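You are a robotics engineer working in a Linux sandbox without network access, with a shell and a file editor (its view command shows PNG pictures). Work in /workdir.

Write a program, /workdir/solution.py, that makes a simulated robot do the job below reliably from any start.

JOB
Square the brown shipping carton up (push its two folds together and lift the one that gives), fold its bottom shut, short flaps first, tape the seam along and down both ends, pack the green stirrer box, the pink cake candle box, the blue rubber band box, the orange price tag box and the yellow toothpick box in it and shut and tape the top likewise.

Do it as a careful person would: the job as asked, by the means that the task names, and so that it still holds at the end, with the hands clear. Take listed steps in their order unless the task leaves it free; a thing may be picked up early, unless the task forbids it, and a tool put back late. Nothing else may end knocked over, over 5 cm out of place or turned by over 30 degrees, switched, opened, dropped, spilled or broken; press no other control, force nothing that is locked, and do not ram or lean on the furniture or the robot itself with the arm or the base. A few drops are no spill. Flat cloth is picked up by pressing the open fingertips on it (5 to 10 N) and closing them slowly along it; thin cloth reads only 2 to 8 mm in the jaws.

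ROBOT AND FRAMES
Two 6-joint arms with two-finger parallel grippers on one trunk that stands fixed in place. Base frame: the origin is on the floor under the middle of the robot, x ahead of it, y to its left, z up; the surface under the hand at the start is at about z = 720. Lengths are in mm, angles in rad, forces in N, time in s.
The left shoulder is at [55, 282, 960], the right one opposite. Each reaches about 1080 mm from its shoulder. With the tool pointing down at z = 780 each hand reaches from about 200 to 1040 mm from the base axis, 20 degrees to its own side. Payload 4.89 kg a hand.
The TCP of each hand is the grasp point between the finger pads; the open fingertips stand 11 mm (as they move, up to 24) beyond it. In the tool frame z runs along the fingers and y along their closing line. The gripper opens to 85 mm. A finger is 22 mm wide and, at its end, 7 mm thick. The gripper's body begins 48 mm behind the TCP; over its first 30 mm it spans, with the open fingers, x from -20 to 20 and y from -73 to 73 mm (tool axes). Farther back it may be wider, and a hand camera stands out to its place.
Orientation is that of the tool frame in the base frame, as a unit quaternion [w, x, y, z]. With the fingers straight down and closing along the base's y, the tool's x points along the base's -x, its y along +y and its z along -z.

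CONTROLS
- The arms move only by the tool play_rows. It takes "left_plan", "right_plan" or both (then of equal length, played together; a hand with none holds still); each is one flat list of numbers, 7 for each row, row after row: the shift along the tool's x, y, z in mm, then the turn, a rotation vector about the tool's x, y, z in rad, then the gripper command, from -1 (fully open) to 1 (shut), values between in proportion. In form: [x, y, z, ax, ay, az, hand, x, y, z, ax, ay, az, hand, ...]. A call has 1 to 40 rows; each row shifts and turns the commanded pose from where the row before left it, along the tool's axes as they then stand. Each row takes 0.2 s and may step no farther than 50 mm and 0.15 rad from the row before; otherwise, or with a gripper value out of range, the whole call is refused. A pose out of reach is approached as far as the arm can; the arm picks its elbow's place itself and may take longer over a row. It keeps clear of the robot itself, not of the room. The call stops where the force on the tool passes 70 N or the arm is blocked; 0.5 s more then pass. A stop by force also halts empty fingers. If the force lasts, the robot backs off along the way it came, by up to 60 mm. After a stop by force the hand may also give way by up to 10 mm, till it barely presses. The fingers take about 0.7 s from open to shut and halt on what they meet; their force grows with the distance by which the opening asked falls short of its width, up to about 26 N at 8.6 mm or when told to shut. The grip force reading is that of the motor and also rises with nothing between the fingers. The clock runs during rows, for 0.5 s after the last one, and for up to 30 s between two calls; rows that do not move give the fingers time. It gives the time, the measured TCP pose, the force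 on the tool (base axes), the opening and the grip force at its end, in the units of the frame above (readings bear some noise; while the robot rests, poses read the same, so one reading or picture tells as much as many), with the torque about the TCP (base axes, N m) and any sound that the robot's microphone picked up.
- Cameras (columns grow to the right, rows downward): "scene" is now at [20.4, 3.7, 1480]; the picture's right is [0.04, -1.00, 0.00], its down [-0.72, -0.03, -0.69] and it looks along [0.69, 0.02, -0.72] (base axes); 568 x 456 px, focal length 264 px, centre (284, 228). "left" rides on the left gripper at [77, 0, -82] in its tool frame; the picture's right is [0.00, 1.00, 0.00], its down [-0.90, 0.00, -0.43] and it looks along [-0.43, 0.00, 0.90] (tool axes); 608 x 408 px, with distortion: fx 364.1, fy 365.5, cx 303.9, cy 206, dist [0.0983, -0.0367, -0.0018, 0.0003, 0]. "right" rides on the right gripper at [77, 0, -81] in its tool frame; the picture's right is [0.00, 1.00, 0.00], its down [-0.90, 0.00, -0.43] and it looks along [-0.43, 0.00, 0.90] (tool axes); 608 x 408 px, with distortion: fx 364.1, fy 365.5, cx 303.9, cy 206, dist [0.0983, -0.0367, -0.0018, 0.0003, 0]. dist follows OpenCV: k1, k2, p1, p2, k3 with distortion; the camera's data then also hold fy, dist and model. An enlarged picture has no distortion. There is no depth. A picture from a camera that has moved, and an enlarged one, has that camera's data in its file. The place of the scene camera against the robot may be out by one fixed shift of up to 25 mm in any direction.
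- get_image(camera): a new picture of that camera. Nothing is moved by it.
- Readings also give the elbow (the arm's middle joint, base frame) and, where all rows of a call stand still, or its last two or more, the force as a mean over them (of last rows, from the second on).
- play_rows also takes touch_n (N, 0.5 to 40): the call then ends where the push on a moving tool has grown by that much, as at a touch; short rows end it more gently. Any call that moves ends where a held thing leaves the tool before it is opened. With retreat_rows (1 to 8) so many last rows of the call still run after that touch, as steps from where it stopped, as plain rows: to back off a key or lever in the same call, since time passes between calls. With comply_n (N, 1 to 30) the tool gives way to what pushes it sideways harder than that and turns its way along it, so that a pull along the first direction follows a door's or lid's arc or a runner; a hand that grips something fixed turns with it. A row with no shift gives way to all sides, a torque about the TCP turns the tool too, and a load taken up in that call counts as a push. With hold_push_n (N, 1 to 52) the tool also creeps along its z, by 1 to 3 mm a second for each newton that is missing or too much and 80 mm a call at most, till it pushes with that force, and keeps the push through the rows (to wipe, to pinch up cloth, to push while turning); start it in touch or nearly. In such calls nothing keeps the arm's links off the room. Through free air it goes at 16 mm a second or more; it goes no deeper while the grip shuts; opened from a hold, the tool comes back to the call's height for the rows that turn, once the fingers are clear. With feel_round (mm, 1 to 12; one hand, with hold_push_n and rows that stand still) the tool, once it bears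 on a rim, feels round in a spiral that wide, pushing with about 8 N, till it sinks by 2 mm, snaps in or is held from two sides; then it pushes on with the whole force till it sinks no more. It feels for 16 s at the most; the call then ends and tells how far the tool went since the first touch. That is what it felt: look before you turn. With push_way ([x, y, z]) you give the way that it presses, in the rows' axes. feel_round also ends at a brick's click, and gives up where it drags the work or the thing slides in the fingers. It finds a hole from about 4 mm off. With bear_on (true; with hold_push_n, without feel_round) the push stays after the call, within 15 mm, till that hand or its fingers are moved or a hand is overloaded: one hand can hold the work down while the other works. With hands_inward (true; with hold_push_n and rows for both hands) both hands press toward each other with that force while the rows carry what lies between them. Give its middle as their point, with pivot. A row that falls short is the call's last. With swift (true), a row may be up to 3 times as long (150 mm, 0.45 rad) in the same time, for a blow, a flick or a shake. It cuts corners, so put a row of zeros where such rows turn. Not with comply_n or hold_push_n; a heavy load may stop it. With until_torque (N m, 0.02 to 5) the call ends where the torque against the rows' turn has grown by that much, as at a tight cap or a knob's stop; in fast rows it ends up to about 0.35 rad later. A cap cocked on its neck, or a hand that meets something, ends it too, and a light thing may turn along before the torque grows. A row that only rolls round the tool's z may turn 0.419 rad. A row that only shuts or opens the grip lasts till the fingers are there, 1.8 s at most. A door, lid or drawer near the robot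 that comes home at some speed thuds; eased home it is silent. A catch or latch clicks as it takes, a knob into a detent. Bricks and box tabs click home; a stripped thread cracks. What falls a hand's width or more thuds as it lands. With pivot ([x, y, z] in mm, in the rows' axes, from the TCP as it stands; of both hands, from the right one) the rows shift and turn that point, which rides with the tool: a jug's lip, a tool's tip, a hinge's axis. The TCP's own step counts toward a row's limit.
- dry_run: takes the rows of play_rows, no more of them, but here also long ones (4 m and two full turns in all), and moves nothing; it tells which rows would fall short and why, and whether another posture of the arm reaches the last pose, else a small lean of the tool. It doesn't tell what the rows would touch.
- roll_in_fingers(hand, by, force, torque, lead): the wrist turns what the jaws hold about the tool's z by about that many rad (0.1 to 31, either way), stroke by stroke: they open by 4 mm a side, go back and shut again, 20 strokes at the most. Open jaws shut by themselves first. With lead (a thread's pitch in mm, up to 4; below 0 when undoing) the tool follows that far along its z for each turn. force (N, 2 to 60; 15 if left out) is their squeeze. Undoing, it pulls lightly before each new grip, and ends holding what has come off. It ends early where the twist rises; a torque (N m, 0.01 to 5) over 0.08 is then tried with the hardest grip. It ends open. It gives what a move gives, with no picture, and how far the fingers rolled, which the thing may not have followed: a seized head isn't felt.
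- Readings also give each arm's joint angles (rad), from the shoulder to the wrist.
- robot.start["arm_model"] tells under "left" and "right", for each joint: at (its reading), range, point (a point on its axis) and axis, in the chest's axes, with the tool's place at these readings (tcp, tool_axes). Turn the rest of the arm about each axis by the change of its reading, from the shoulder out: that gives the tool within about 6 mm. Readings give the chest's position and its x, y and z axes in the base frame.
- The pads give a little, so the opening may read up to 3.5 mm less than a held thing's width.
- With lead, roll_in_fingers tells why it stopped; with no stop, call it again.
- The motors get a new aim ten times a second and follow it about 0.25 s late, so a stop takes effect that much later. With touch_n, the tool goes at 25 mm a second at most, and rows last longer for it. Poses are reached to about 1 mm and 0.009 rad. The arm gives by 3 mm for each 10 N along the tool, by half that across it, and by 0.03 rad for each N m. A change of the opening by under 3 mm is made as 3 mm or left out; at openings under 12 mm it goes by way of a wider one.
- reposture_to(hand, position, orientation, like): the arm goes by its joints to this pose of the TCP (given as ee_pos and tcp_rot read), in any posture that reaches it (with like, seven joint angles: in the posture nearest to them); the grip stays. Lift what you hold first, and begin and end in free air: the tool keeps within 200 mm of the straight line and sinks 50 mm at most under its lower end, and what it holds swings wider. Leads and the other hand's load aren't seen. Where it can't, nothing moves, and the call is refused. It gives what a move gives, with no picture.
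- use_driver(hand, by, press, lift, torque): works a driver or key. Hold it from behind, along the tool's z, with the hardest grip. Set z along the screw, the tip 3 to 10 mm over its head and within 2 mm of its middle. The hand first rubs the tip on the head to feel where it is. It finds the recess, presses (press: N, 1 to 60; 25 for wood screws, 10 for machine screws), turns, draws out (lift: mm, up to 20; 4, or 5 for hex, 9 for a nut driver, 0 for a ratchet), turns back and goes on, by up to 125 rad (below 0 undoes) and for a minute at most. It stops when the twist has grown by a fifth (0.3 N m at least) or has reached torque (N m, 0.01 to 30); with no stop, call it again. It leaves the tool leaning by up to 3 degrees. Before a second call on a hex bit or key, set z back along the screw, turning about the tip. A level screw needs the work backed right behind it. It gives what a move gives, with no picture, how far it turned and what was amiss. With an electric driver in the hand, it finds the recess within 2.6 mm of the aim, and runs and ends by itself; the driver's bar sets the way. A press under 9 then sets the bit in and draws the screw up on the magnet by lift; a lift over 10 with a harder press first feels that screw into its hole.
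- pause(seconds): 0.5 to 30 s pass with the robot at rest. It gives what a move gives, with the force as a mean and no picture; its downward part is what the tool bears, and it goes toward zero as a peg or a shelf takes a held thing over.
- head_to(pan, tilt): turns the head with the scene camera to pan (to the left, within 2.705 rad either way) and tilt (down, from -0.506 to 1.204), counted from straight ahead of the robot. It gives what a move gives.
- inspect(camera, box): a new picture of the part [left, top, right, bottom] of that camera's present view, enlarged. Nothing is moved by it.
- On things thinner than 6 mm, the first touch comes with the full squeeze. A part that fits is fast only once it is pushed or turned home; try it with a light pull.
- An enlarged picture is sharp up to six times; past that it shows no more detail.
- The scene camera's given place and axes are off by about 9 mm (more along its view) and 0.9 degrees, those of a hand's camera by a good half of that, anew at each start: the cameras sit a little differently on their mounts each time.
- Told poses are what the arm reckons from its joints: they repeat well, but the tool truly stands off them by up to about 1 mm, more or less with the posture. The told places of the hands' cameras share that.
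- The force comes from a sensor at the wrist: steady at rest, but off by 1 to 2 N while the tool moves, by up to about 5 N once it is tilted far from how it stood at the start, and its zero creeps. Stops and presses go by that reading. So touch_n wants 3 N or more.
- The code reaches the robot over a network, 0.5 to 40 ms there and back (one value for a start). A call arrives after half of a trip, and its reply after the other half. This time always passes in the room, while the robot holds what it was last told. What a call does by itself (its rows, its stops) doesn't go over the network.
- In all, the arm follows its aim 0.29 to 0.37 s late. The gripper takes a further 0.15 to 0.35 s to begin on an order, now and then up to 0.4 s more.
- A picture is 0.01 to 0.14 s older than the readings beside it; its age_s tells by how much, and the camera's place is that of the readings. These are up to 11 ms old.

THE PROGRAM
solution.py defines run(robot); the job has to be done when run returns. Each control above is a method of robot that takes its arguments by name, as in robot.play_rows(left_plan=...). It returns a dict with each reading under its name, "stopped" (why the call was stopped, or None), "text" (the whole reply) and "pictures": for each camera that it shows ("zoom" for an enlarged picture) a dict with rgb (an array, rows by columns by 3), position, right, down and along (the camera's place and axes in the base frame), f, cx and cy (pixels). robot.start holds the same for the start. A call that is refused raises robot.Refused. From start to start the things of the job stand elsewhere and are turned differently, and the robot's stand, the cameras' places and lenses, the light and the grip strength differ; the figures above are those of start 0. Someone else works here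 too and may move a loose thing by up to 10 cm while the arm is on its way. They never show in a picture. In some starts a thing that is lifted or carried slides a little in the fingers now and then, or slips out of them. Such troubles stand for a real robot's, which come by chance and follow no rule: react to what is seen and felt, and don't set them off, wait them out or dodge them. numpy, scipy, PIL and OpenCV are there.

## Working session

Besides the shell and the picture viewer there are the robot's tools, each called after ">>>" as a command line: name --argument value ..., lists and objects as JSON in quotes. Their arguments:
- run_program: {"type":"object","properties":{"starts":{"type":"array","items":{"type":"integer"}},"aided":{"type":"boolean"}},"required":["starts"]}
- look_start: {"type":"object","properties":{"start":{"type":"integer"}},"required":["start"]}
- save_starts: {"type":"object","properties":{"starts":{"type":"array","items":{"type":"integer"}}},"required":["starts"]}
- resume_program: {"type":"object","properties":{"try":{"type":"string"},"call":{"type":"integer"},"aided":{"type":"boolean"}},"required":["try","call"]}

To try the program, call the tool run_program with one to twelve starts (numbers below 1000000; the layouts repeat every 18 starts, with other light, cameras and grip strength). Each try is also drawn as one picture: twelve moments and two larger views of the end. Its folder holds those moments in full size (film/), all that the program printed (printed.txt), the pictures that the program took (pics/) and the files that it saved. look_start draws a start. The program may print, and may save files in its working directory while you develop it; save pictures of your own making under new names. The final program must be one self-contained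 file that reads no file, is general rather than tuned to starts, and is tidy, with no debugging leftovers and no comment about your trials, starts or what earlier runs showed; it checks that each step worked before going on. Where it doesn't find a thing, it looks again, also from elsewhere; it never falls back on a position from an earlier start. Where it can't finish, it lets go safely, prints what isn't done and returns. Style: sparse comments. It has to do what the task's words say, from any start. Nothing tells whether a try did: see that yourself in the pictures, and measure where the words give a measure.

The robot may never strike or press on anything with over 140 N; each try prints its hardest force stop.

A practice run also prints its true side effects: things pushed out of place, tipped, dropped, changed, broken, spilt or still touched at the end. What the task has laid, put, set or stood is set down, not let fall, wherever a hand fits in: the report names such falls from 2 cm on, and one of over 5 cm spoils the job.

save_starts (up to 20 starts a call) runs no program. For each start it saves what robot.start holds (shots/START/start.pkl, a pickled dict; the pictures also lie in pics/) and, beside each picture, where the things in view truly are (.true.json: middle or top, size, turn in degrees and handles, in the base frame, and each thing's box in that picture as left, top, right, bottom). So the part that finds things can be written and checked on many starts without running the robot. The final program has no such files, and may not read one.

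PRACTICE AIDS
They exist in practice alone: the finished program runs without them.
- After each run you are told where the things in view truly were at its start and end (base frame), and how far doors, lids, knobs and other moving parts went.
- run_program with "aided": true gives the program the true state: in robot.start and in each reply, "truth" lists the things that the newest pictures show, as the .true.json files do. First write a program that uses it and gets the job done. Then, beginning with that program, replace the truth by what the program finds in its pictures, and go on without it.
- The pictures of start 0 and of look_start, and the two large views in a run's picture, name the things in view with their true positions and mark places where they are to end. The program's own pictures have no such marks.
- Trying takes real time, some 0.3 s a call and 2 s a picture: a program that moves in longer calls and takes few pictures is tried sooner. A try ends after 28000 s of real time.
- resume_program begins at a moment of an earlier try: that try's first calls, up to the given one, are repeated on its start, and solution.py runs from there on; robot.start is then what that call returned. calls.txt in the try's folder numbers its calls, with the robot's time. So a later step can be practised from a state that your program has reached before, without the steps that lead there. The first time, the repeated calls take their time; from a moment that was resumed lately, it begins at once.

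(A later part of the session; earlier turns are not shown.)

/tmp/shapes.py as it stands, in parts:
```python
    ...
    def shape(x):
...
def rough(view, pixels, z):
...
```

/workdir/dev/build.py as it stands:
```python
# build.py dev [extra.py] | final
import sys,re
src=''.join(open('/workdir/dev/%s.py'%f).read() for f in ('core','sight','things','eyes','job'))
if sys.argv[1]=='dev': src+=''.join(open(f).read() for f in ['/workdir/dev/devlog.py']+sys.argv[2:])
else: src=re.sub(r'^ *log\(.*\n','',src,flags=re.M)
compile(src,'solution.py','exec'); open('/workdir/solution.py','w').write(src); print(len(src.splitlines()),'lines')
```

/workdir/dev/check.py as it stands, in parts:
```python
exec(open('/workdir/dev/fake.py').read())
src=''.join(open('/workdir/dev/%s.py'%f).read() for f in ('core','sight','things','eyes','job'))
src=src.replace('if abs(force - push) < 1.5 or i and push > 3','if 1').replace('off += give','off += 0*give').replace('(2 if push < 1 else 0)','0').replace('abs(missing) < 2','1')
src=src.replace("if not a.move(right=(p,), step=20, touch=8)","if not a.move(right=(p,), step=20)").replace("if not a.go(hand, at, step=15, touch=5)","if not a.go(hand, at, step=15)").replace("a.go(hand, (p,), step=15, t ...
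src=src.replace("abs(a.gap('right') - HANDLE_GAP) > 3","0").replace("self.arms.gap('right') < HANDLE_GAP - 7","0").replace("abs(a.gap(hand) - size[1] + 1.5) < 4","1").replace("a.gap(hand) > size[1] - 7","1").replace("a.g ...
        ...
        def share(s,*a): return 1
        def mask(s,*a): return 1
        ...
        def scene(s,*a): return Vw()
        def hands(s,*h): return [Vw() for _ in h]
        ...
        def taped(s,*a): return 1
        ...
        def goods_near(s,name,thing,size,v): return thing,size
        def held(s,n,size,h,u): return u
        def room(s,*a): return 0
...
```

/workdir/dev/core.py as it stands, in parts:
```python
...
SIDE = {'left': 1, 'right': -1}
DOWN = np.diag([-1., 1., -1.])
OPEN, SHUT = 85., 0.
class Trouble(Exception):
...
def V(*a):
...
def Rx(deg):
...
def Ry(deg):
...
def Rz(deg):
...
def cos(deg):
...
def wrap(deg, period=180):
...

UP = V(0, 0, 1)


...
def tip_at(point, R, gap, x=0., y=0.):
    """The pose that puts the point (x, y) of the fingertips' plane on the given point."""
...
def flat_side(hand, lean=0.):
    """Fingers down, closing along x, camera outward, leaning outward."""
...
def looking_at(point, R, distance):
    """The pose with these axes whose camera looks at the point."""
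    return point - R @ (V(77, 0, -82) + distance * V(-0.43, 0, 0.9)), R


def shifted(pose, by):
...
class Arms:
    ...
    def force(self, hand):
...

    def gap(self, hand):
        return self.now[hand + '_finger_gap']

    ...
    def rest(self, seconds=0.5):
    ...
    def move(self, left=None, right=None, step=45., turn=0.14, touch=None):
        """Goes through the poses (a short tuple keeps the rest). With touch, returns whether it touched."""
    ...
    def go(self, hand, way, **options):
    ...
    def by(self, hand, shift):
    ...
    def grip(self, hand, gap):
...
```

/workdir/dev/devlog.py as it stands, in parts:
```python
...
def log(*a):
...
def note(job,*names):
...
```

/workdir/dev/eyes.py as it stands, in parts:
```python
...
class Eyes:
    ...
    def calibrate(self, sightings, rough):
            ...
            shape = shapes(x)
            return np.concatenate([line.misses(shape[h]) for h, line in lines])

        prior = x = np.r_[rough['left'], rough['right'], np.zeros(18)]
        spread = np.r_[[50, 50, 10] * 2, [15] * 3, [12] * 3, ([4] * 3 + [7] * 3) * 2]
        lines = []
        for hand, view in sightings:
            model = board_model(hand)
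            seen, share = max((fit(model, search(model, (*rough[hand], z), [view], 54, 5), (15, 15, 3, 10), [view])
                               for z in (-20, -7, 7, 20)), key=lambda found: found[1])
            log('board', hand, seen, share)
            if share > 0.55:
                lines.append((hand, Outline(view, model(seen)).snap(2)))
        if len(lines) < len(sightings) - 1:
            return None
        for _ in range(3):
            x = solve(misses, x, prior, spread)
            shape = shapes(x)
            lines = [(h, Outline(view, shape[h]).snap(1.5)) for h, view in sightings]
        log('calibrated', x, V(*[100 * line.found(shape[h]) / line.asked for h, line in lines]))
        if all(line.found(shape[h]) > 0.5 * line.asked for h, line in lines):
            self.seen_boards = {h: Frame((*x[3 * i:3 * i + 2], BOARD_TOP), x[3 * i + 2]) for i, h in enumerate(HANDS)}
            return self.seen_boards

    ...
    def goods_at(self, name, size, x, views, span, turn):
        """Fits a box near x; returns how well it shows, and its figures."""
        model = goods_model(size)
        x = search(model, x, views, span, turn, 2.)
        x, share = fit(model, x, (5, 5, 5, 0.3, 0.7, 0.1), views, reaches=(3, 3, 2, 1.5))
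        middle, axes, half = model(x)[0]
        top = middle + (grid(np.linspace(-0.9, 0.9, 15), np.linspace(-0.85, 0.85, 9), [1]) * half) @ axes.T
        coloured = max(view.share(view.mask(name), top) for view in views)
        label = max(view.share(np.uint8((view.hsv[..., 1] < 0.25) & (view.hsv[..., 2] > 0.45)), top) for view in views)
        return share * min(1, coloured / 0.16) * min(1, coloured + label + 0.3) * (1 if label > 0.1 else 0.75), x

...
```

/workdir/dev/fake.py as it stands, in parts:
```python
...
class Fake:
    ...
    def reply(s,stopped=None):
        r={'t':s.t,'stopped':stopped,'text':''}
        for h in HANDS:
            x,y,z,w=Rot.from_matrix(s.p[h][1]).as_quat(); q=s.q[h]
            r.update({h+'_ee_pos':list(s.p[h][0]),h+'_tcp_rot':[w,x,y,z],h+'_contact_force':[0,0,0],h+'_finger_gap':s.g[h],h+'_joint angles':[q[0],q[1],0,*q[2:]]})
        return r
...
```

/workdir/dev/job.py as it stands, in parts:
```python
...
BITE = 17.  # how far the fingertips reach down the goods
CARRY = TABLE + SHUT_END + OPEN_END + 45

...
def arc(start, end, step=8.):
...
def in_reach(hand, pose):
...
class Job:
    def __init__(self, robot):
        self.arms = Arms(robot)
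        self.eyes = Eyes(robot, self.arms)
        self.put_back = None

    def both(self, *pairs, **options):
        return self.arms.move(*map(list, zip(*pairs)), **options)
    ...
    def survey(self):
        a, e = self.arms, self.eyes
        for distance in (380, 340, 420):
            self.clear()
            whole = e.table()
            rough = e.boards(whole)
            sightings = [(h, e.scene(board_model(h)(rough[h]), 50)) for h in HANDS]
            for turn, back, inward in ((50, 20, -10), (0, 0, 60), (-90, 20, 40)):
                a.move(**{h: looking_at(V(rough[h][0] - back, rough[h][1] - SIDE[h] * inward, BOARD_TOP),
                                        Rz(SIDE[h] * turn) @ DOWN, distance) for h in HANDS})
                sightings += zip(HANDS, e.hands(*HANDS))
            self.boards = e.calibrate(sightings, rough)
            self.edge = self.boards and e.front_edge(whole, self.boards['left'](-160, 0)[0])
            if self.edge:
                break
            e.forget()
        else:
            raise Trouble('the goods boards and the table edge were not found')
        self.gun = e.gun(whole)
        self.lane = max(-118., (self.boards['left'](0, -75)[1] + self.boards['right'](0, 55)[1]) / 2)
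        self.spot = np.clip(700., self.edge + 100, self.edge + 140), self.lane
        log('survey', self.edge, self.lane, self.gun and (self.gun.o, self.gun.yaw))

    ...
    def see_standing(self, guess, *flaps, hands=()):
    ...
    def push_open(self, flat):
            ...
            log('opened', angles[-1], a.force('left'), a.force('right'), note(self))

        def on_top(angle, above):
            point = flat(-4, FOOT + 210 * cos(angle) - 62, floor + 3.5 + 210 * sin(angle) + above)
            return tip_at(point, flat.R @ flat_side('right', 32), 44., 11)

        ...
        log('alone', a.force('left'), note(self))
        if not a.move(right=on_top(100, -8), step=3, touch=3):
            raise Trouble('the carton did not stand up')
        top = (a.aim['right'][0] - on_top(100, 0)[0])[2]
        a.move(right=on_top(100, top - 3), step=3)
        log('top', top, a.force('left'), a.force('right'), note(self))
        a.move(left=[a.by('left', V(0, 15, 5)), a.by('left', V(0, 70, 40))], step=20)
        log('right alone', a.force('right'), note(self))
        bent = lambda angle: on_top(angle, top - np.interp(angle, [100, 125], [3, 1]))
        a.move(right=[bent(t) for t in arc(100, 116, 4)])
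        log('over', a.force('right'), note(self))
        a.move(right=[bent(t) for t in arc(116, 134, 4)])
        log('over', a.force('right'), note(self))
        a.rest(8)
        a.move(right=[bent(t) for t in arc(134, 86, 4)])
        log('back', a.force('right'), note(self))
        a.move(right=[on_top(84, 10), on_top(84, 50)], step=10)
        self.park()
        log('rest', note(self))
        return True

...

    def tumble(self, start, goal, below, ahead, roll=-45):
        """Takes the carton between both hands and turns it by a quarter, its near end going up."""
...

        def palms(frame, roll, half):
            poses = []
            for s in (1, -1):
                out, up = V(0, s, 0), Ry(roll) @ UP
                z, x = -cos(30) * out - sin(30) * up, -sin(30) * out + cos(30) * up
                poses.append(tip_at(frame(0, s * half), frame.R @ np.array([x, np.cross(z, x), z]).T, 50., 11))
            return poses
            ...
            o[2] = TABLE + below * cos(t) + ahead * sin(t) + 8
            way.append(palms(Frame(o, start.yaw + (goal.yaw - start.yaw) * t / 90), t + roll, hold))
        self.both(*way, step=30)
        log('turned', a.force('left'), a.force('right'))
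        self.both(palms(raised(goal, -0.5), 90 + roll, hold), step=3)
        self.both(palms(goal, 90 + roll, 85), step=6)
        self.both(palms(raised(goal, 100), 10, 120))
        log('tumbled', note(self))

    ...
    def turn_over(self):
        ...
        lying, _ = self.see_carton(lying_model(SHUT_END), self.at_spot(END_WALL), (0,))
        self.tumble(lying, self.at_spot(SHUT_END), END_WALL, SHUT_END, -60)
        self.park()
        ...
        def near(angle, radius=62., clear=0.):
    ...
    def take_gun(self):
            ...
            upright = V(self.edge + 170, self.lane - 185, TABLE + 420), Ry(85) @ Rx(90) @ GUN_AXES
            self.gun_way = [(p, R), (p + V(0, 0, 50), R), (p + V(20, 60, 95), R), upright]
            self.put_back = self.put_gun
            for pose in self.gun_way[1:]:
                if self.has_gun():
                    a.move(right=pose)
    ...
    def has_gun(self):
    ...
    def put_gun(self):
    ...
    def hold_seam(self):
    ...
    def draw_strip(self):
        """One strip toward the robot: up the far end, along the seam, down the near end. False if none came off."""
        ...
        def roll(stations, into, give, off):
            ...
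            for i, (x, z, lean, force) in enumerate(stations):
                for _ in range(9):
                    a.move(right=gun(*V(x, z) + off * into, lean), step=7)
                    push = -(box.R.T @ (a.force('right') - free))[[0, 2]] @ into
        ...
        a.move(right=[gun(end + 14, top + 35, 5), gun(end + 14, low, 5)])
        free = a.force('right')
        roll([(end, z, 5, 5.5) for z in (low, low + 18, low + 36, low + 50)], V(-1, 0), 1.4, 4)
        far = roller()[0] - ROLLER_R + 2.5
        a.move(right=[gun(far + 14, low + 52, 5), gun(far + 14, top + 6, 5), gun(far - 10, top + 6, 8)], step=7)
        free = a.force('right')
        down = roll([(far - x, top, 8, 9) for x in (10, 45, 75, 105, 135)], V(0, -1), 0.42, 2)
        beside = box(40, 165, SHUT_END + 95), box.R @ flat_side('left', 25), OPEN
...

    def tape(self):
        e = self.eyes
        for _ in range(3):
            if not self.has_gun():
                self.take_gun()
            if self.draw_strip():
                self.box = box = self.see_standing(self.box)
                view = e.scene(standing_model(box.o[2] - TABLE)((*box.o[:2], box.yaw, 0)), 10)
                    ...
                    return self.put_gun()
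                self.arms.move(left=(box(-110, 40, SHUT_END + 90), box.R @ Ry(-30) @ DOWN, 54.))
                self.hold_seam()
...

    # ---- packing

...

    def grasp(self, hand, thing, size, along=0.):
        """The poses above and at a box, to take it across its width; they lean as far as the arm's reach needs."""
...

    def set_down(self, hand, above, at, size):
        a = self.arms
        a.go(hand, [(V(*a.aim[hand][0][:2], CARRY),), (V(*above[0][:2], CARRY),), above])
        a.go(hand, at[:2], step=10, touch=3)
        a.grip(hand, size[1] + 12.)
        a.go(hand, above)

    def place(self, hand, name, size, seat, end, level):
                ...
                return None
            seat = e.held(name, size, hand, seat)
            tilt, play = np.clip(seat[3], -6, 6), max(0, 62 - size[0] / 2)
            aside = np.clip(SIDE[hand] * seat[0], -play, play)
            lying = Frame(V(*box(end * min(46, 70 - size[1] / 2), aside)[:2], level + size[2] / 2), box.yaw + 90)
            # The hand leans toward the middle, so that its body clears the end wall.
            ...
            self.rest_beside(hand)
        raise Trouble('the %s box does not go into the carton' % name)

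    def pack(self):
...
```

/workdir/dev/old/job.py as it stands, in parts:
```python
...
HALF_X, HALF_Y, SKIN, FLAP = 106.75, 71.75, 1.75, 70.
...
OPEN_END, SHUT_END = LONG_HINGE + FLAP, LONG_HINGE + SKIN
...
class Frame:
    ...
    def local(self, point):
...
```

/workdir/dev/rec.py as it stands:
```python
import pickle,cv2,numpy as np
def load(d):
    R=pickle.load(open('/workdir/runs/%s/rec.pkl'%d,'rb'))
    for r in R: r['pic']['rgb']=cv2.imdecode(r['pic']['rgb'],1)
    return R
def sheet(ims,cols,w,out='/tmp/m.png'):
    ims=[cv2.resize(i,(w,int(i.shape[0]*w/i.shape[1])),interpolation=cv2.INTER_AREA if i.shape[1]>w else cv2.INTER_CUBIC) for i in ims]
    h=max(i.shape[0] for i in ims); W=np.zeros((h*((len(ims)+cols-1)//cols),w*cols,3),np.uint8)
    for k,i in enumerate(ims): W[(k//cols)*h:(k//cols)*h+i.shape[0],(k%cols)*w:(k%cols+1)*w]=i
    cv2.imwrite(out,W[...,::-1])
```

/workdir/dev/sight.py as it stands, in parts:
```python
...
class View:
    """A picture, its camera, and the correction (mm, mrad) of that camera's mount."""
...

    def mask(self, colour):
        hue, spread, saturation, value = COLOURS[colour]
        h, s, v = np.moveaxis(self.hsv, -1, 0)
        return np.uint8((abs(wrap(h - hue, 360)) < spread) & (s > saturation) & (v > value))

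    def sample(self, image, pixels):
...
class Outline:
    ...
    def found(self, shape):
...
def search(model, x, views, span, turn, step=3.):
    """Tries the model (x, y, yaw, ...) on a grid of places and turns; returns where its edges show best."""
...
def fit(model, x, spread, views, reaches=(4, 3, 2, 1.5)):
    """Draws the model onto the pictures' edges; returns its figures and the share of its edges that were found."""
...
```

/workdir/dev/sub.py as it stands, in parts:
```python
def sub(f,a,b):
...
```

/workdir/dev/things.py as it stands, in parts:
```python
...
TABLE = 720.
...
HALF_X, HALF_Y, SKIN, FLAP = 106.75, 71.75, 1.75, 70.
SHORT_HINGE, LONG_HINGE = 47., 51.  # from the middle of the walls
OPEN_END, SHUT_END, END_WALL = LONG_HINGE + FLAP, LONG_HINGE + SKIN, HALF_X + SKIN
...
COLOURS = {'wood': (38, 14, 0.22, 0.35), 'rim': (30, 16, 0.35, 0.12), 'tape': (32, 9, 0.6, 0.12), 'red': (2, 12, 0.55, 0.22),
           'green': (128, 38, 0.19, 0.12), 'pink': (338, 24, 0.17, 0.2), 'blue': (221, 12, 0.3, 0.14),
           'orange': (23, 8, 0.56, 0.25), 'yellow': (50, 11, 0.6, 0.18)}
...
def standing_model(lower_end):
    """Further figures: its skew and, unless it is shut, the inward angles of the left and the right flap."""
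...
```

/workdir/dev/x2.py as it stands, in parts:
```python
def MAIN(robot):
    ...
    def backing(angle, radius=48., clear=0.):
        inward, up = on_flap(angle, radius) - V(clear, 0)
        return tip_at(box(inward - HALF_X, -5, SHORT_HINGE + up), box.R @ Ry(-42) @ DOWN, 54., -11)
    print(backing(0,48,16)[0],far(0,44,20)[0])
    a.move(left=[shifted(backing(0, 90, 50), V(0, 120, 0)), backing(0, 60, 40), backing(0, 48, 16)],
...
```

View /tmp/m.png

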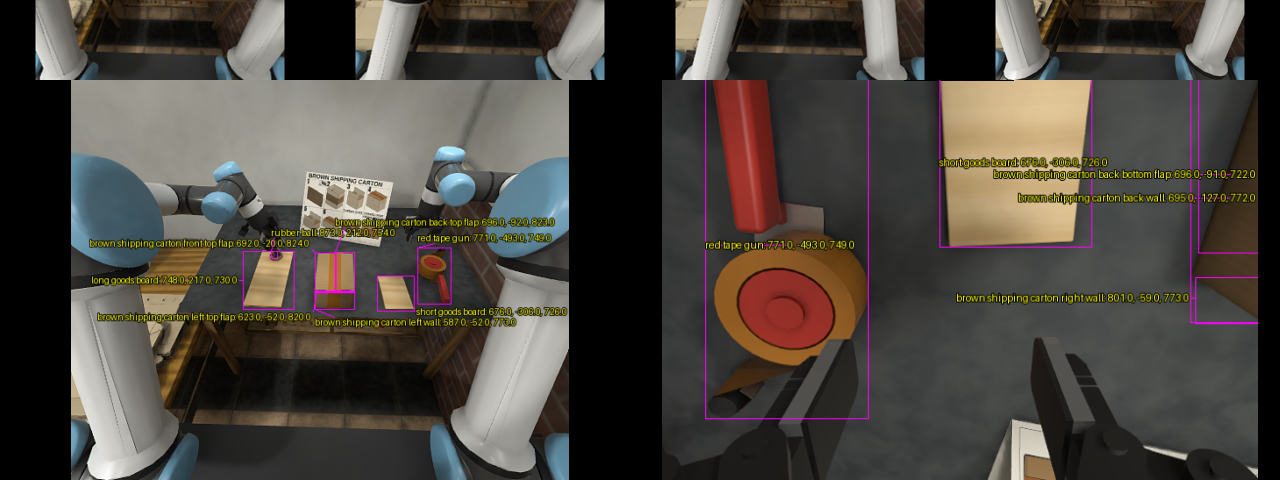

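```bash
cd /workdir; cat > /tmp/a.py <<'E'
exec(open('/workdir/dev/vt.py').read())
ims=[]
for s in (110,264,283):
    R=load('029_start%d'%s)
    a=[r for r in R if 'turn_over' in r['tag'] or 'spread' in r['tag']]
    b=[r for r in R if r['tag'].startswith('tape')]
    print([(int(r['t']),r['tag']) for r in a+b])
    c=[r for r in R if r['tag']=='carton<see_carton<see_standing' and 255<r['t']<300]
    ims+=[b[0]['pic']['rgb'],c[0]['pic']['rgb'],b[-1]['pic']['rgb']]
    ims+=[[r for r in R if r['tag'].startswith('draw_strip') and r['cam']=='left'][-1]['pic']['rgb']]
sheet(ims,4,330)
E
python3 /tmp/a.py
```

```text
[(260, 'note<tumble<turn_over'), (260, 'carton<see_carton<turn_over'), (272, 'note<tumble<turn_over'), (284, 'note<spread<pack'), (231, 'tape<run<run'), (621, 'tape<run<run')]
[(264, 'note<tumble<turn_over'), (264, 'carton<see_carton<turn_over'), (277, 'note<tumble<turn_over'), (288, 'note<spread<pack'), (234, 'tape<run<run'), (625, 'tape<run<run')]
[(255, 'note<tumble<turn_over'), (255, 'carton<see_carton<turn_over'), (268, 'note<tumble<turn_over'), (279, 'note<spread<pack'), (227, 'tape<run<run'), (655, 'tape<run<run')]
```

View /tmp/m.png

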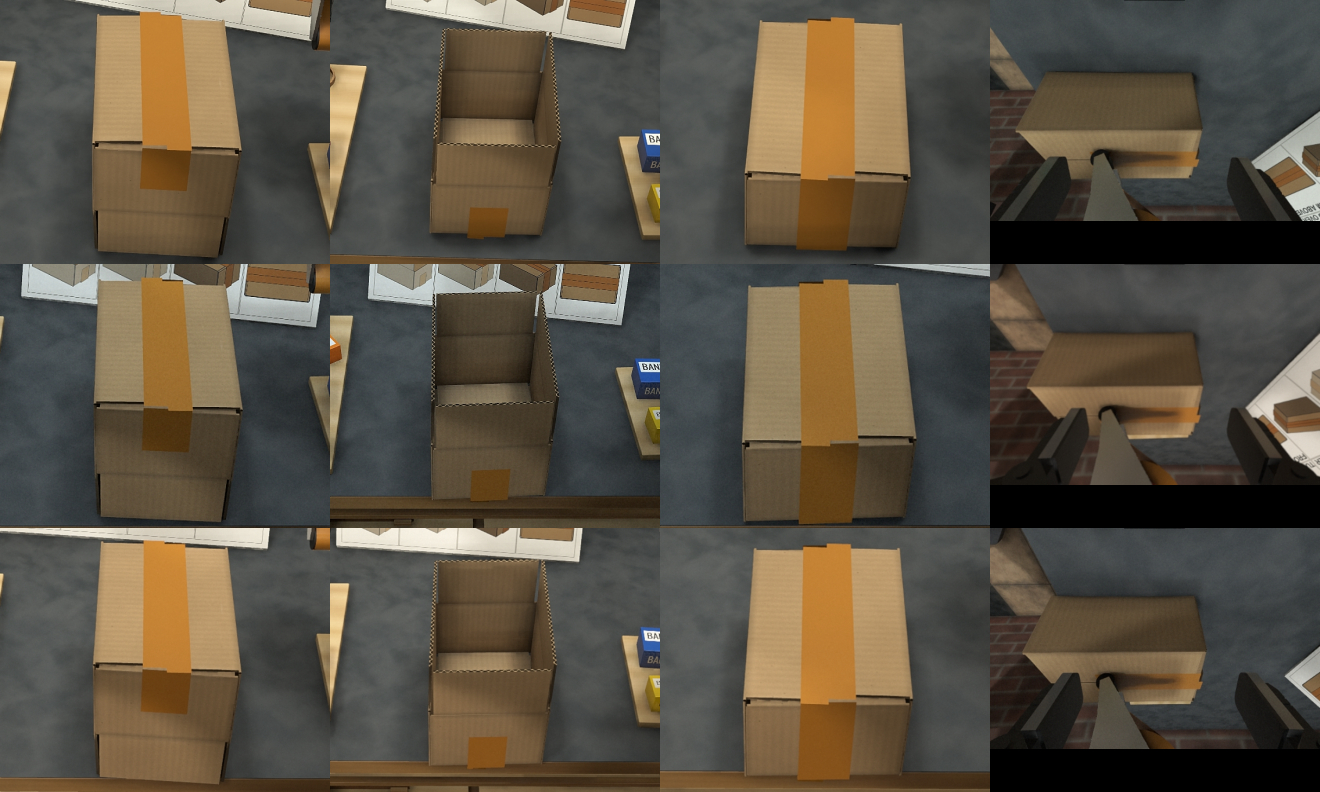

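```bash
cd /workdir
cat > /tmp/e.py <<'E'
exec(open('/workdir/dev/sub.py').read())
# calibration
sub('eyes',"""            seen, share = max((fit(model, search(model, (*rough[hand], z), [view], 54, 5), (15, 15, 3, 10), [view])
                               for z in (-20, -7, 7, 20)), key=lambda found: found[1])
            log('board', hand, seen, share)
            if share > 0.55:
""","""            seen, share = max((fit(model, search(model, (*rough[hand], z), [view], 54, 5), (15, 15, 3, 10), [view])
                               for z in (-20, -7, 7, 20)), key=lambda found: found[1] - (abs(found[0][3]) > 45))
            log('board', hand, seen, share)
            if share > 0.55 and abs(seen[3]) < 45:
""")
sub('eyes',"""        if all(line.found(shape[h]) > 0.5 * line.asked for h, line in lines):
""","""        if all(line.found(shape[h]) > 0.5 * line.asked for h, line in lines) and np.all(abs(x - prior) < 4.5 * spread):
""")
# glare
sub('sight',"""    def mask(self, colour):
        hue, spread, saturation, value = COLOURS[colour]
        h, s, v = np.moveaxis(self.hsv, -1, 0)
        return np.uint8((abs(wrap(h - hue, 360)) < spread) & (s > saturation) & (v > value))
""","""    def mask(self, colour, glare=0.):
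        hue, spread, saturation, value = COLOURS[colour]
        h, s, v = np.moveaxis(self.hsv, -1, 0)
        return np.uint8((abs(wrap(h - hue, 360)) < spread) & (s > saturation * (1 - glare)) & (v > value))
""")
sub('eyes',"view.share(view.mask(name), top) for view in views)","view.share(view.mask(name, glare), top) * (1 - glare / 2) for view in views for glare in (0, 0.55))")
# arms apart
sub('job',"""            return tip_at(box(inward - HALF_X, -5, SHORT_HINGE + up), box.R @ Ry(-42) @ DOWN, 54., -11)
""","""            aside = np.interp(angle, [8, 48], [11, 0])  # keeps this wrist off the other arm's elbow
            R = box.R @ Ry(angle) @ Rx(-aside) @ Ry(-42 - angle) @ DOWN
            return tip_at(box(inward - HALF_X, -5, SHORT_HINGE + up), R, 54., -11)
""")
# overbend
sub('job',"FOOT + 210 * cos(angle) - 62,","FOOT + 210 * cos(angle) - 45,")
sub('job',"""        if not a.move(right=on_top(100, -8), step=3, touch=3):
            raise Trouble('the carton did not stand up')
        top = (a.aim['right'][0] - on_top(100, 0)[0])[2]
        a.move(right=on_top(100, top - 3), step=3)
""","""        free = a.force('right')
        if not a.move(right=on_top(100, -8), step=3, touch=3):
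            raise Trouble('the carton did not stand up')
        top = (a.aim['right'][0] - on_top(100, 0)[0])[2] - 3
        a.move(right=on_top(100, top), step=3)
""")
sub('job',"""        bent = lambda angle: on_top(angle, top - np.interp(angle, [100, 125], [3, 1]))
        a.move(right=[bent(t) for t in arc(100, 116, 4)])
        log('over', a.force('right'), note(self))
        a.move(right=[bent(t) for t in arc(116, 134, 4)])
        log('over', a.force('right'), note(self))
        a.rest(8)
        a.move(right=[bent(t) for t in arc(134, 86, 4)])
""","""        for angle in arc(100, 134, 4):
            # With less weight on it, the carton would roll over instead of bending.
            top -= np.clip(0.3 * (5 - (a.force('right') - free)[2]), -0.3, 0.7)
            a.move(right=on_top(angle, top))
            log('over', angle, top, a.force('right') - free, note(self) if angle > 124 else '')
        a.rest(8)
        a.move(right=[on_top(t, top) for t in arc(134, 86, 4)])
""")
# tumble
sub('job',"def tumble(self, start, goal, below, ahead, roll=-45):","def tumble(self, start, goal, below, ahead, roll=-45, nearer=0.):")
sub('job',"""        def palms(frame, roll, half):
            poses = []
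""","""        def palms(frame, roll, half, turned=0.):
            poses, (along, _, high) = [], Ry(turned) @ V(-nearer, 0, 0)
""")
sub('job',"tip_at(frame(0, s * half), frame.R","tip_at(frame(along, s * half, high), frame.R")
sub('job',"t + roll, hold))","t + roll, hold, t))")
sub('job',"""        self.both(palms(raised(goal, -0.5), 90 + roll, hold), step=3)
        self.both(palms(goal, 90 + roll, 85), step=6)
        self.both(palms(raised(goal, 100), 10, 120))
""","""        self.both(palms(raised(goal, -0.5), 90 + roll, hold, 90), step=3)
        self.both(palms(goal, 90 + roll, 85, 90), step=6)
        self.both(palms(raised(goal, 100), 10, 120))
""")
sub('job',"END_WALL, SHUT_END, -60)","END_WALL, SHUT_END, -60, 15)")
# gun
sub('job',"""            self.gun_way = [(p, R), (p + V(0, 0, 50), R), (p + V(20, 60, 95), R), upright]
            self.put_back = self.put_gun
            for pose in self.gun_way[1:]:
""","""            way = [(p, R), (p + V(0, 0, 50), R), (p + V(20, 60, 95), R), upright]
            self.gun_way, self.put_back = self.gun_way or way, self.put_gun
            for pose in way[1:]:
""")
sub('job',"""        self.put_back = None

    def both""","""        self.put_back = self.gun_way = None

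    def both""")
sub('core',"""    def gap(self, hand):""","""    def moment(self, hand):
        return V(*self.now[hand + '_moment'])

    def gap(self, hand):""")
E
python3 /tmp/e.py; cat dev/sub.py
```

```text
def sub(f,a,b):
    f='/workdir/dev/'+f+'.py'; s=open(f).read(); assert s.count(a)==1,(f,a[:60],s.count(a)); open(f,'w').write(s.replace(a,b))
```

```bash
cd /workdir; cat > /tmp/e.py <<'E'
exec(open('/workdir/dev/sub.py').read())
s=open('/workdir/dev/job.py').read()
old=s[s.index("    def grasp(self, hand"):s.index("    def set_down(self")]
sub('job',old,'''    def clears(self, pose):
        """Whether the hand keeps off the open carton and its spread flaps."""
        x, y, z = self.box.local(pose[0] + HAND_OUTLINE @ pose[1].T).T
        return not np.any((abs(x) < END_WALL + 6) & (abs(y) < HALF_Y + 8 + np.clip(z - 30, 0, 52)) & (z < OPEN_END))

    def grasp(self, hand, thing, size, along=0., play=15.):
        """The poses above and at a box, to take it across its width; they lean as far as reach and room need."""
        level = thing.R @ Rz(wrap(thing.yaw + 90 - 30 * SIDE[hand]) + 30 * SIDE[hand] - thing.yaw) @ flat_side(hand)
        for about_x, about_y in sorted(product(range(-24, 25, 3), range(-33, 34, 3)), key=np.linalg.norm):
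            p, R, _ = tip_at(thing(along, 0, size[2] / 2 - BITE), level @ Rx(about_x) @ Ry(about_y), size[1])
            poses = [(p - back * R[:, 2], R, min(OPEN, size[1] + play + abs(about_x) / 3)) for back in (105, 40, 0)]
            if all(in_reach(hand, pose) and self.clears(pose) for pose in poses):
                return poses

    def nudge(self, hand, thing, size, way):
        """Presses the fingertips on a box and slides it off what crowds it; returns where it should be now."""
        a, shift = self.arms, 28 * way * V(1, 1, 0)
        on_top = tip_at(thing(0, 0, size[2] / 2) - size[1] / 5 * way, a.aim[hand][1], SHUT)
        a.go(hand, [shifted(on_top, 50 * UP), shifted(on_top, 14 * UP)], step=20)
        if a.go(hand, shifted(on_top, -10 * UP), step=3, touch=3):
            a.go(hand, [a.by(hand, -2 * UP), a.by(hand, shift - 2 * UP)], step=6)
        a.go(hand, a.by(hand, 40 * UP))
        return Frame(thing.o + shift, thing.yaw)

    def pick(self, hand, name, thing, size):
        """Takes the box and lifts it; returns its size and its seat in the hand, or None."""
        a, e = self.arms, self.eyes
        hover = lambda point: a.go(hand, (V(min(point[0], 820), point[1], CARRY), flat_side(hand)))
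        seat, way_out, play = None, None, 15
        hover(thing.o)
        for _ in range(7):
            poses = self.grasp(hand, thing, size)
            if not poses:
                break
            a.go(hand, poses[0])
            view, = e.hands(hand)
            before, (thing, size) = thing, e.goods_near(name, thing, size, view) or (None, size)
            poses = thing and self.grasp(hand, thing, size, e.room(thing, size, view), play)
            if not poses:
                break
            if way_out is not None and thing.near(before, 5, 6):
                thing, way_out, play = self.nudge(hand, thing, size, way_out), None, 23
                continue
            way_out = None
            if not thing.near(before, 14, 12):
                continue
            above, close, at = poses
            a.go(hand, close)
            free = a.moment(hand)
            if a.go(hand, at, step=15, touch=5):
                way_out = at[1][:, 1] * np.sign((a.moment(hand) - free) @ at[1][:, 0])
                log(name, 'touch', a.aim[hand][0] - at[0], a.force(hand), 100 * (a.moment(hand) - free), way_out)
                continue
            a.grip(hand, SHUT)
            log(name, 'gap', a.gap(hand), thing.o, thing.yaw)
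            if abs(a.gap(hand) - size[1] + 1.5) < 4:
                x, _, z = thing.R[:, 0] @ at[1]
                seat = np.r_[(thing.o - at[0]) @ at[1] * V(1, 0, 1), np.degrees(np.arctan(-z / x))]
                self.put_back = lambda: self.set_down(hand, above[:2], at, size)
                a.go(hand, above[:2], step=30)
                break
            a.grip(hand, at[2])
        if a.aim[hand][0][2] < TABLE + 100:
            a.go(hand, (a.aim[hand][0] - 80 * a.aim[hand][1][:, 2],))
        hover(a.aim[hand][0])
        if seat is not None and a.gap(hand) > size[1] - 7:
            return size, seat

''')
sub('job',"""        a.go(hand, at[:2], step=10, touch=3)
        a.grip(hand, size[1] + 12.)
        a.go(hand, above)
""","""        a.go(hand, at[:2], step=10, touch=3)
        a.grip(hand, size[1] + 12.)
        a.go(hand, [above, (V(*above[0][:2], CARRY),)])
""")
sub('job',"""            seat = e.held(name, size, hand, seat)
""","""            seat = e.held(name, size, hand, seat)
            if abs(seat[0]) > 24 or abs(seat[3]) > 30:
                break
""")
sub('job',"""        raise Trouble('the %s box does not go into the carton' % name)
""","""        self.put_back()
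""")
sub('job',"for _ in range(9):\n                if not found:","for _ in range(11):\n                if not found:")
sub('job',"""CARRY = TABLE""","""HAND_OUTLINE = np.array([(x, s * y, z) for s in (1, -1) for x, y, z in (
    (11, 38, 21), (-11, 38, 21), (14, 60, -27), (-14, 60, -27), (20, 68, -80), (-20, 68, -80),
    (-53, 25, -83), (-53, 25, -120), (100, 20, -85), (100, 20, -116))], float)
CARRY = TABLE""")
# gun lost while drawing
sub('job',"""            if self.draw_strip():
                self.box""","""            try:
                drawn = self.draw_strip()
            except Trouble:
                if self.has_gun():
                    raise
                a.move(right=a.by('right', 80 * UP))
                continue
            if drawn:
                self.box""")
sub('job',"""        e = self.eyes
        for _ in range(3):
            if not self.has_gun():""","""        a, e = self.arms, self.eyes
        for _ in range(3):
            if not self.has_gun():""")
sub('job',"self.arms.move(left=(box(-110, 40, SHUT_END + 90)","a.move(left=(box(-110, 40, SHUT_END + 90)")
s=open('/workdir/dev/fake.py').read()
s=s.replace("h+'_contact_force':[0,0,0],","h+'_contact_force':[0,0,0],h+'_moment':[0,0,0],")
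open('/workdir/dev/fake.py','w').write(s)
s=open('/workdir/dev/check.py').read()
s=s.replace('"if not a.go(hand, at, step=15, touch=5)","if not a.go(hand, at, step=15)"','"if a.go(hand, at, step=15, touch=5)","if a.go(hand, at, step=15)"').replace("abs(missing) < 2','1')","abs(missing) < 2','1').replace('top -= np','top -= 0*np')")
open('/workdir/dev/check.py','w').write(s)
E
python3 /tmp/e.py && CLOSE=70 python3 dev/check.py 4 12 15 1 3 8 | sed 's/push_open:[0-9]* close55 b [0-9.]*; //'
```

```text
== 4 edge 635 t 410: shut:991 close51 b 65.4; shut:998 close54 b 64.2; shut:1021 close55 b 31.6
== 12 edge 634 t 410: shut:1021 close55 b 31.6; draw_strip:1161 stretch r 0.323
== 15 edge 548 t 409: shut:998 close54 b 65.4; shut:1021 close55 b 31.6; draw_strip:1181 limit q3 r 0.143
== 1 edge 648 t 413: shut:998 close54 b 66.8; shut:1021 close55 b 31.6
== 3 edge 543 t 411: shut:1021 close55 b 31.6; draw_strip:1178 shelf r 9.29
== 8 edge 587 t 411: shut:998 close54 b 67.5; shut:1021 close55 b 31.6
```

```bash
cd /workdir; tail -2 runs/029_start264/calls.txt; grep -E "survey|carton" runs/029_start264/log.txt | sed -n '1p;$p'; cat > dev/x2.py <<'E'
def MAIN(robot):
    job=Job(robot); a=job.arms; e=job.eyes
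    box=job.box=Frame((750,-60,TABLE+SHUT_END),0.)
    for psi,x,y,z in ((90,60,100,160),(60,70,120,150),(75,80,70,170)):
        R=box.R@Ry(-25)@Rz(-psi)@flat_side('left')
        p=box(END_WALL+x,y,SHUT_END+z)-R@V(77,0,-82)
        print(p,in_reach('left',(p,R)))
        a.move(left=(p,R,SHUT)); e.hands('left'); print(a.now['left_joint angles'])
E
python3 dev/build.py dev dev/x2.py
```

```text
426 636.8 s play_rows
427 639.6 s play_rows
16 survey 650.0 -59.1 (array([ 878.3, -486.5,  749. ]), np.float64(15.005593596341186))
626 carton [767.2 -55.2  -1.2   3.1] 0.76
1446 lines
```

>>> resume_program --try "029_start264" --call 427

```text
start 264: the program ran to its end; ended at 651 s after 12 calls; force stops 0; side effects: none; picture: runs/031_start264/film.png
truly, at the start (base frame, mm): brown shipping carton middle [795.0, 8.0, 722.0], turned -72.0 degrees; green stirrer box middle [708.0, 220.0, 747.0], turned 69.0 degrees; brown shipping carton inside top [752.0, -5.0, 793.0], turned -72.0 degrees; pink cake candle box middle [810.0, 222.0, 745.0], turned -86.0 degrees; blue rubber band box middle [845.0, -316.0, 749.0], turned -91.0 degrees; orange price tag box middle [898.0, 199.0, 746.0], turned 126.0 degrees; yellow toothpick box middle [755.0, -320.0, 747.0], turned -85.0 degrees; brown shipping carton left bottom flap middle [706.0, 17.0, 728.0], turned to 0.0 degrees (shut 90.0, open 0.0); short goods board middle [803.0, -318.0, 726.0], turned -88.0 degrees; brown shipping carton left wall middle [784.0, 42.0, 728.0], turned to 2.0 degrees (shut 90.0, open 0.0); brown shipping carton front bottom flap middle [713.0, -18.0, 722.0], turned to 0.0 degrees (shut 90.0, open 0.0); long goods board middle [850.0, 222.0, 730.0], turned -90.0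 degrees; brown shipping carton right bottom flap middle [769.0, -184.0, 724.0], turned to -0.0 degrees (shut 90.0, open 0.0); brown shipping carton back bottom flap middle [755.0, -151.0, 731.0], turned to 0.0 degrees (shut 90.0, open 0.0); red tape gun middle [884.0, -485.0, 749.0], turned 14.0 degrees; brown shipping carton right wall middle [848.0, -159.0, 724.0], turned to 2.0 degrees (shut 90.0, open 0.0)
truly, at the end (base frame, mm): brown shipping carton middle [758.0, 18.0, 772.0], turned -1.0 degrees; brown shipping carton right top flap middle [832.0, -56.0, 819.0], turned to 90.0 degrees (shut 90.0, open 0.0); brown shipping carton right wall middle [868.0, -55.0, 772.0], turned to 87.3 degrees (shut 90.0, open 0.0); brown shipping carton front top flap middle [758.0, -18.0, 823.0], turned to 90.3 degrees (shut 90.0, open 0.0); brown shipping carton back top flap middle [764.0, -90.0, 823.0], turned to 90.3 degrees (shut 90.0, open 0.0); brown shipping carton back wall middle [763.0, -126.0, 772.0], turned to 92.7 degrees (shut 90.0, open 0.0); short goods board middle [803.0, -318.0, 726.0], turned -88.0 degrees; shipping carton leaflet middle [1131.0, -95.0, 853.0], turned -99.0 degrees; red tape gun middle [901.0, -503.0, 749.0], turned -7.0 degrees; rubber ball middle [975.0, 222.0, 754.0], turned -90.0 degrees; brown shipping carton left wall middle [654.0, -53.0, 772.0], turned to 87.3 degrees (shut 90.0, open 0.0); long goods board middle [850.0, 222.0, 730.0], turned -90.0 degrees
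truly, parts that move: brown shipping carton left bottom flap turns from 90 (shut) to 0 (open) degrees: 0 at the start, 0 to 90.8 on the way, 89.7 at the end; brown shipping carton left wall turns from 90 (shut) to 0 (open) degrees: 2 at the start, 2 to 133.9 on the way, 87.3 at the end; brown shipping carton front bottom flap turns from 90 (shut) to 0 (open) degrees: 0 at the start, -1.5 to 90.3 on the way, 90 at the end; brown shipping carton right bottom flap turns from 90 (shut) to 0 (open) degrees: -0 at the start, -0 to 90.4 on the way, 89.7 at the end; brown shipping carton back bottom flap turns from 90 (shut) to 0 (open) degrees: 0 at the start, 0 to 90.3 on the way, 90 at the end; brown shipping carton right wall turns from 90 (shut) to 0 (open) degrees: 2 at the start, 2 to 115.8 on the way, 87.3 at the end; brown shipping carton back wall turns from 90 (shut) to 0 (open) degrees: 178 at the start, 46.1 to 178 on the way, 92.7 at the end; brown shipping carton left top flap turns from 90 (shut) to 0 (open) degrees: 0 at the start, 0 to 90 on the way, 90 at the end
[883.4  40.  878.6] True
[0.319, 0.96, 0.0, 0.993, 2.368, 1.705, -2.845]
[902.7  21.5 873. ] True
[0.333, 1.04, 0.0, 0.848, 2.3, 1.709, -2.313]
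[905.7  -9.9 889.7] True
[0.367, 1.082, 0.0, 0.719, 2.208, 1.721, -2.541]
```

```bash
cd /workdir; cat > /tmp/a.py <<'E'
exec(open('/workdir/dev/vt.py').read())
R=load('031_start264'); ims=[]
for r in R[1:]:
    v=View(r['pic'],np.zeros(6)); ims+=[v.picture['rgb']]
for r in R[1:]:
    v=View(r['pic'],np.zeros(6)); ims+=[np.dstack([v.mask('tape')*255]*3)]
sheet(ims,3,450)
E
python3 /tmp/a.py
```

```text
(no output)
```

View /tmp/m.png

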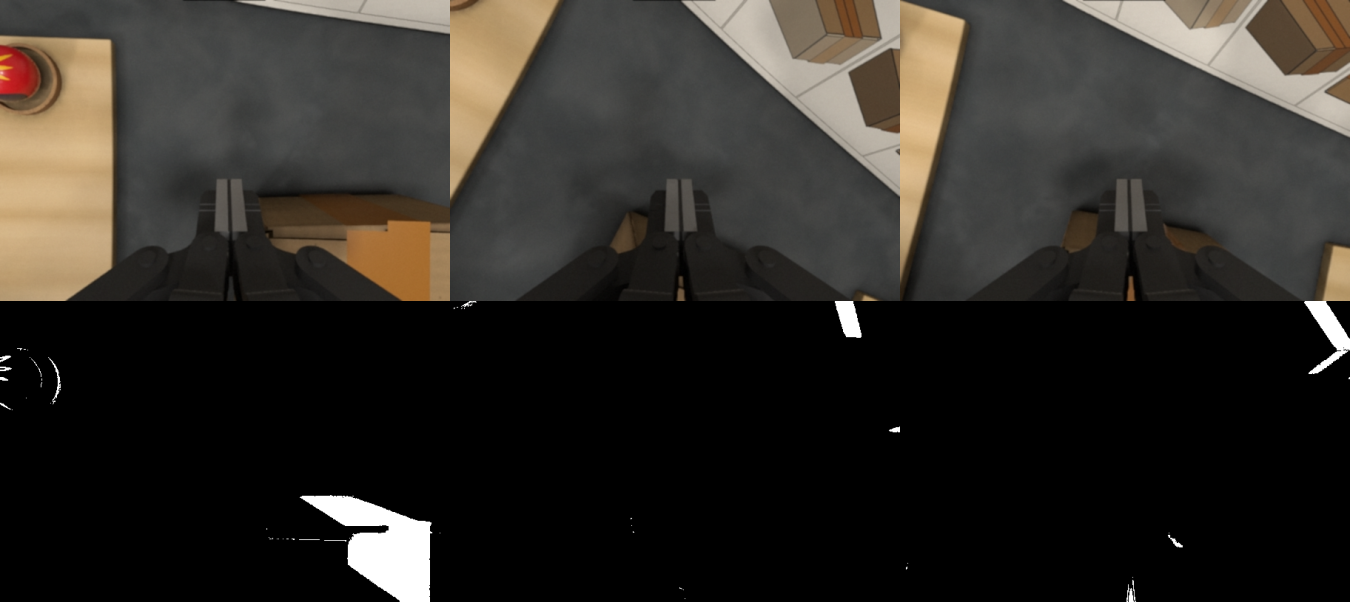

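```bash
cd /workdir; cat > /tmp/e.py <<'E'
exec(open('/workdir/dev/sub.py').read())
s=open('/workdir/dev/job.py').read()
old=s[s.index("    def tape(self):"):s.index("    # ---- packing")]
sub('job',old,'''    def strip_lies(self):
        """Whether tape shows along the seam and down both ends."""
        a, e = self.arms, self.eyes
        self.box = box = self.see_standing(self.box)
        view = e.scene(standing_model(box.o[2] - TABLE)((*box.o[:2], box.yaw, 0)), 10)
        if min(e.taped(view, box, range(-98, 99, 7), [0]), e.taped(view, box, [-END_WALL], range(-40, -7, 4))) < 1:
            return False
        beside, R = a.aim['left'], box.R @ Ry(-25) @ Rz(180) @ DOWN
        a.move(left=(box(END_WALL + 58, 95, SHUT_END + 160) - R @ CAMERA, R, SHUT))
        far_end = e.taped(*e.hands('left'), box, [END_WALL], range(-42, -17, 6))
        a.move(left=beside)
        return far_end > 0

    def tape(self):
        a = self.arms
        for _ in range(3):
            if not self.has_gun():
                self.take_gun()
            try:
                if not self.draw_strip():
                    continue
            except Trouble:
                if self.has_gun():
                    raise
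                a.move(right=a.by('right', 80 * UP))
                continue
            if self.strip_lies():
                return self.put_gun()
            a.move(left=(self.box(-110, 40, SHUT_END + 90), self.box.R @ Ry(-30) @ DOWN, 54.))
            self.hold_seam()
        raise Trouble('the tape does not lie along the whole seam')

''')
sub('core',"R @ (V(77, 0, -82) + distance","R @ (CAMERA + distance")
sub('core',"UP = V(0, 0, 1)\n","UP, CAMERA = V(0, 0, 1), V(77, 0, -82)\n")
E
python3 /tmp/e.py && CLOSE=60 python3 dev/check.py 4 12 15 1 | sed 's/push_open:[0-9]* close55 b [0-9.]*; //'; python3 dev/build.py dev
```

```text
== 4 edge 635 t 422: shut:1021 close55 b 31.6
== 12 edge 634 t 422: shut:1021 close55 b 31.6; draw_strip:1161 stretch r 0.323
== 15 edge 548 t 422: shut:1021 close55 b 31.6; draw_strip:1181 limit q3 r 0.143
== 1 edge 648 t 425: shut:1021 close55 b 31.6
1449 lines
```

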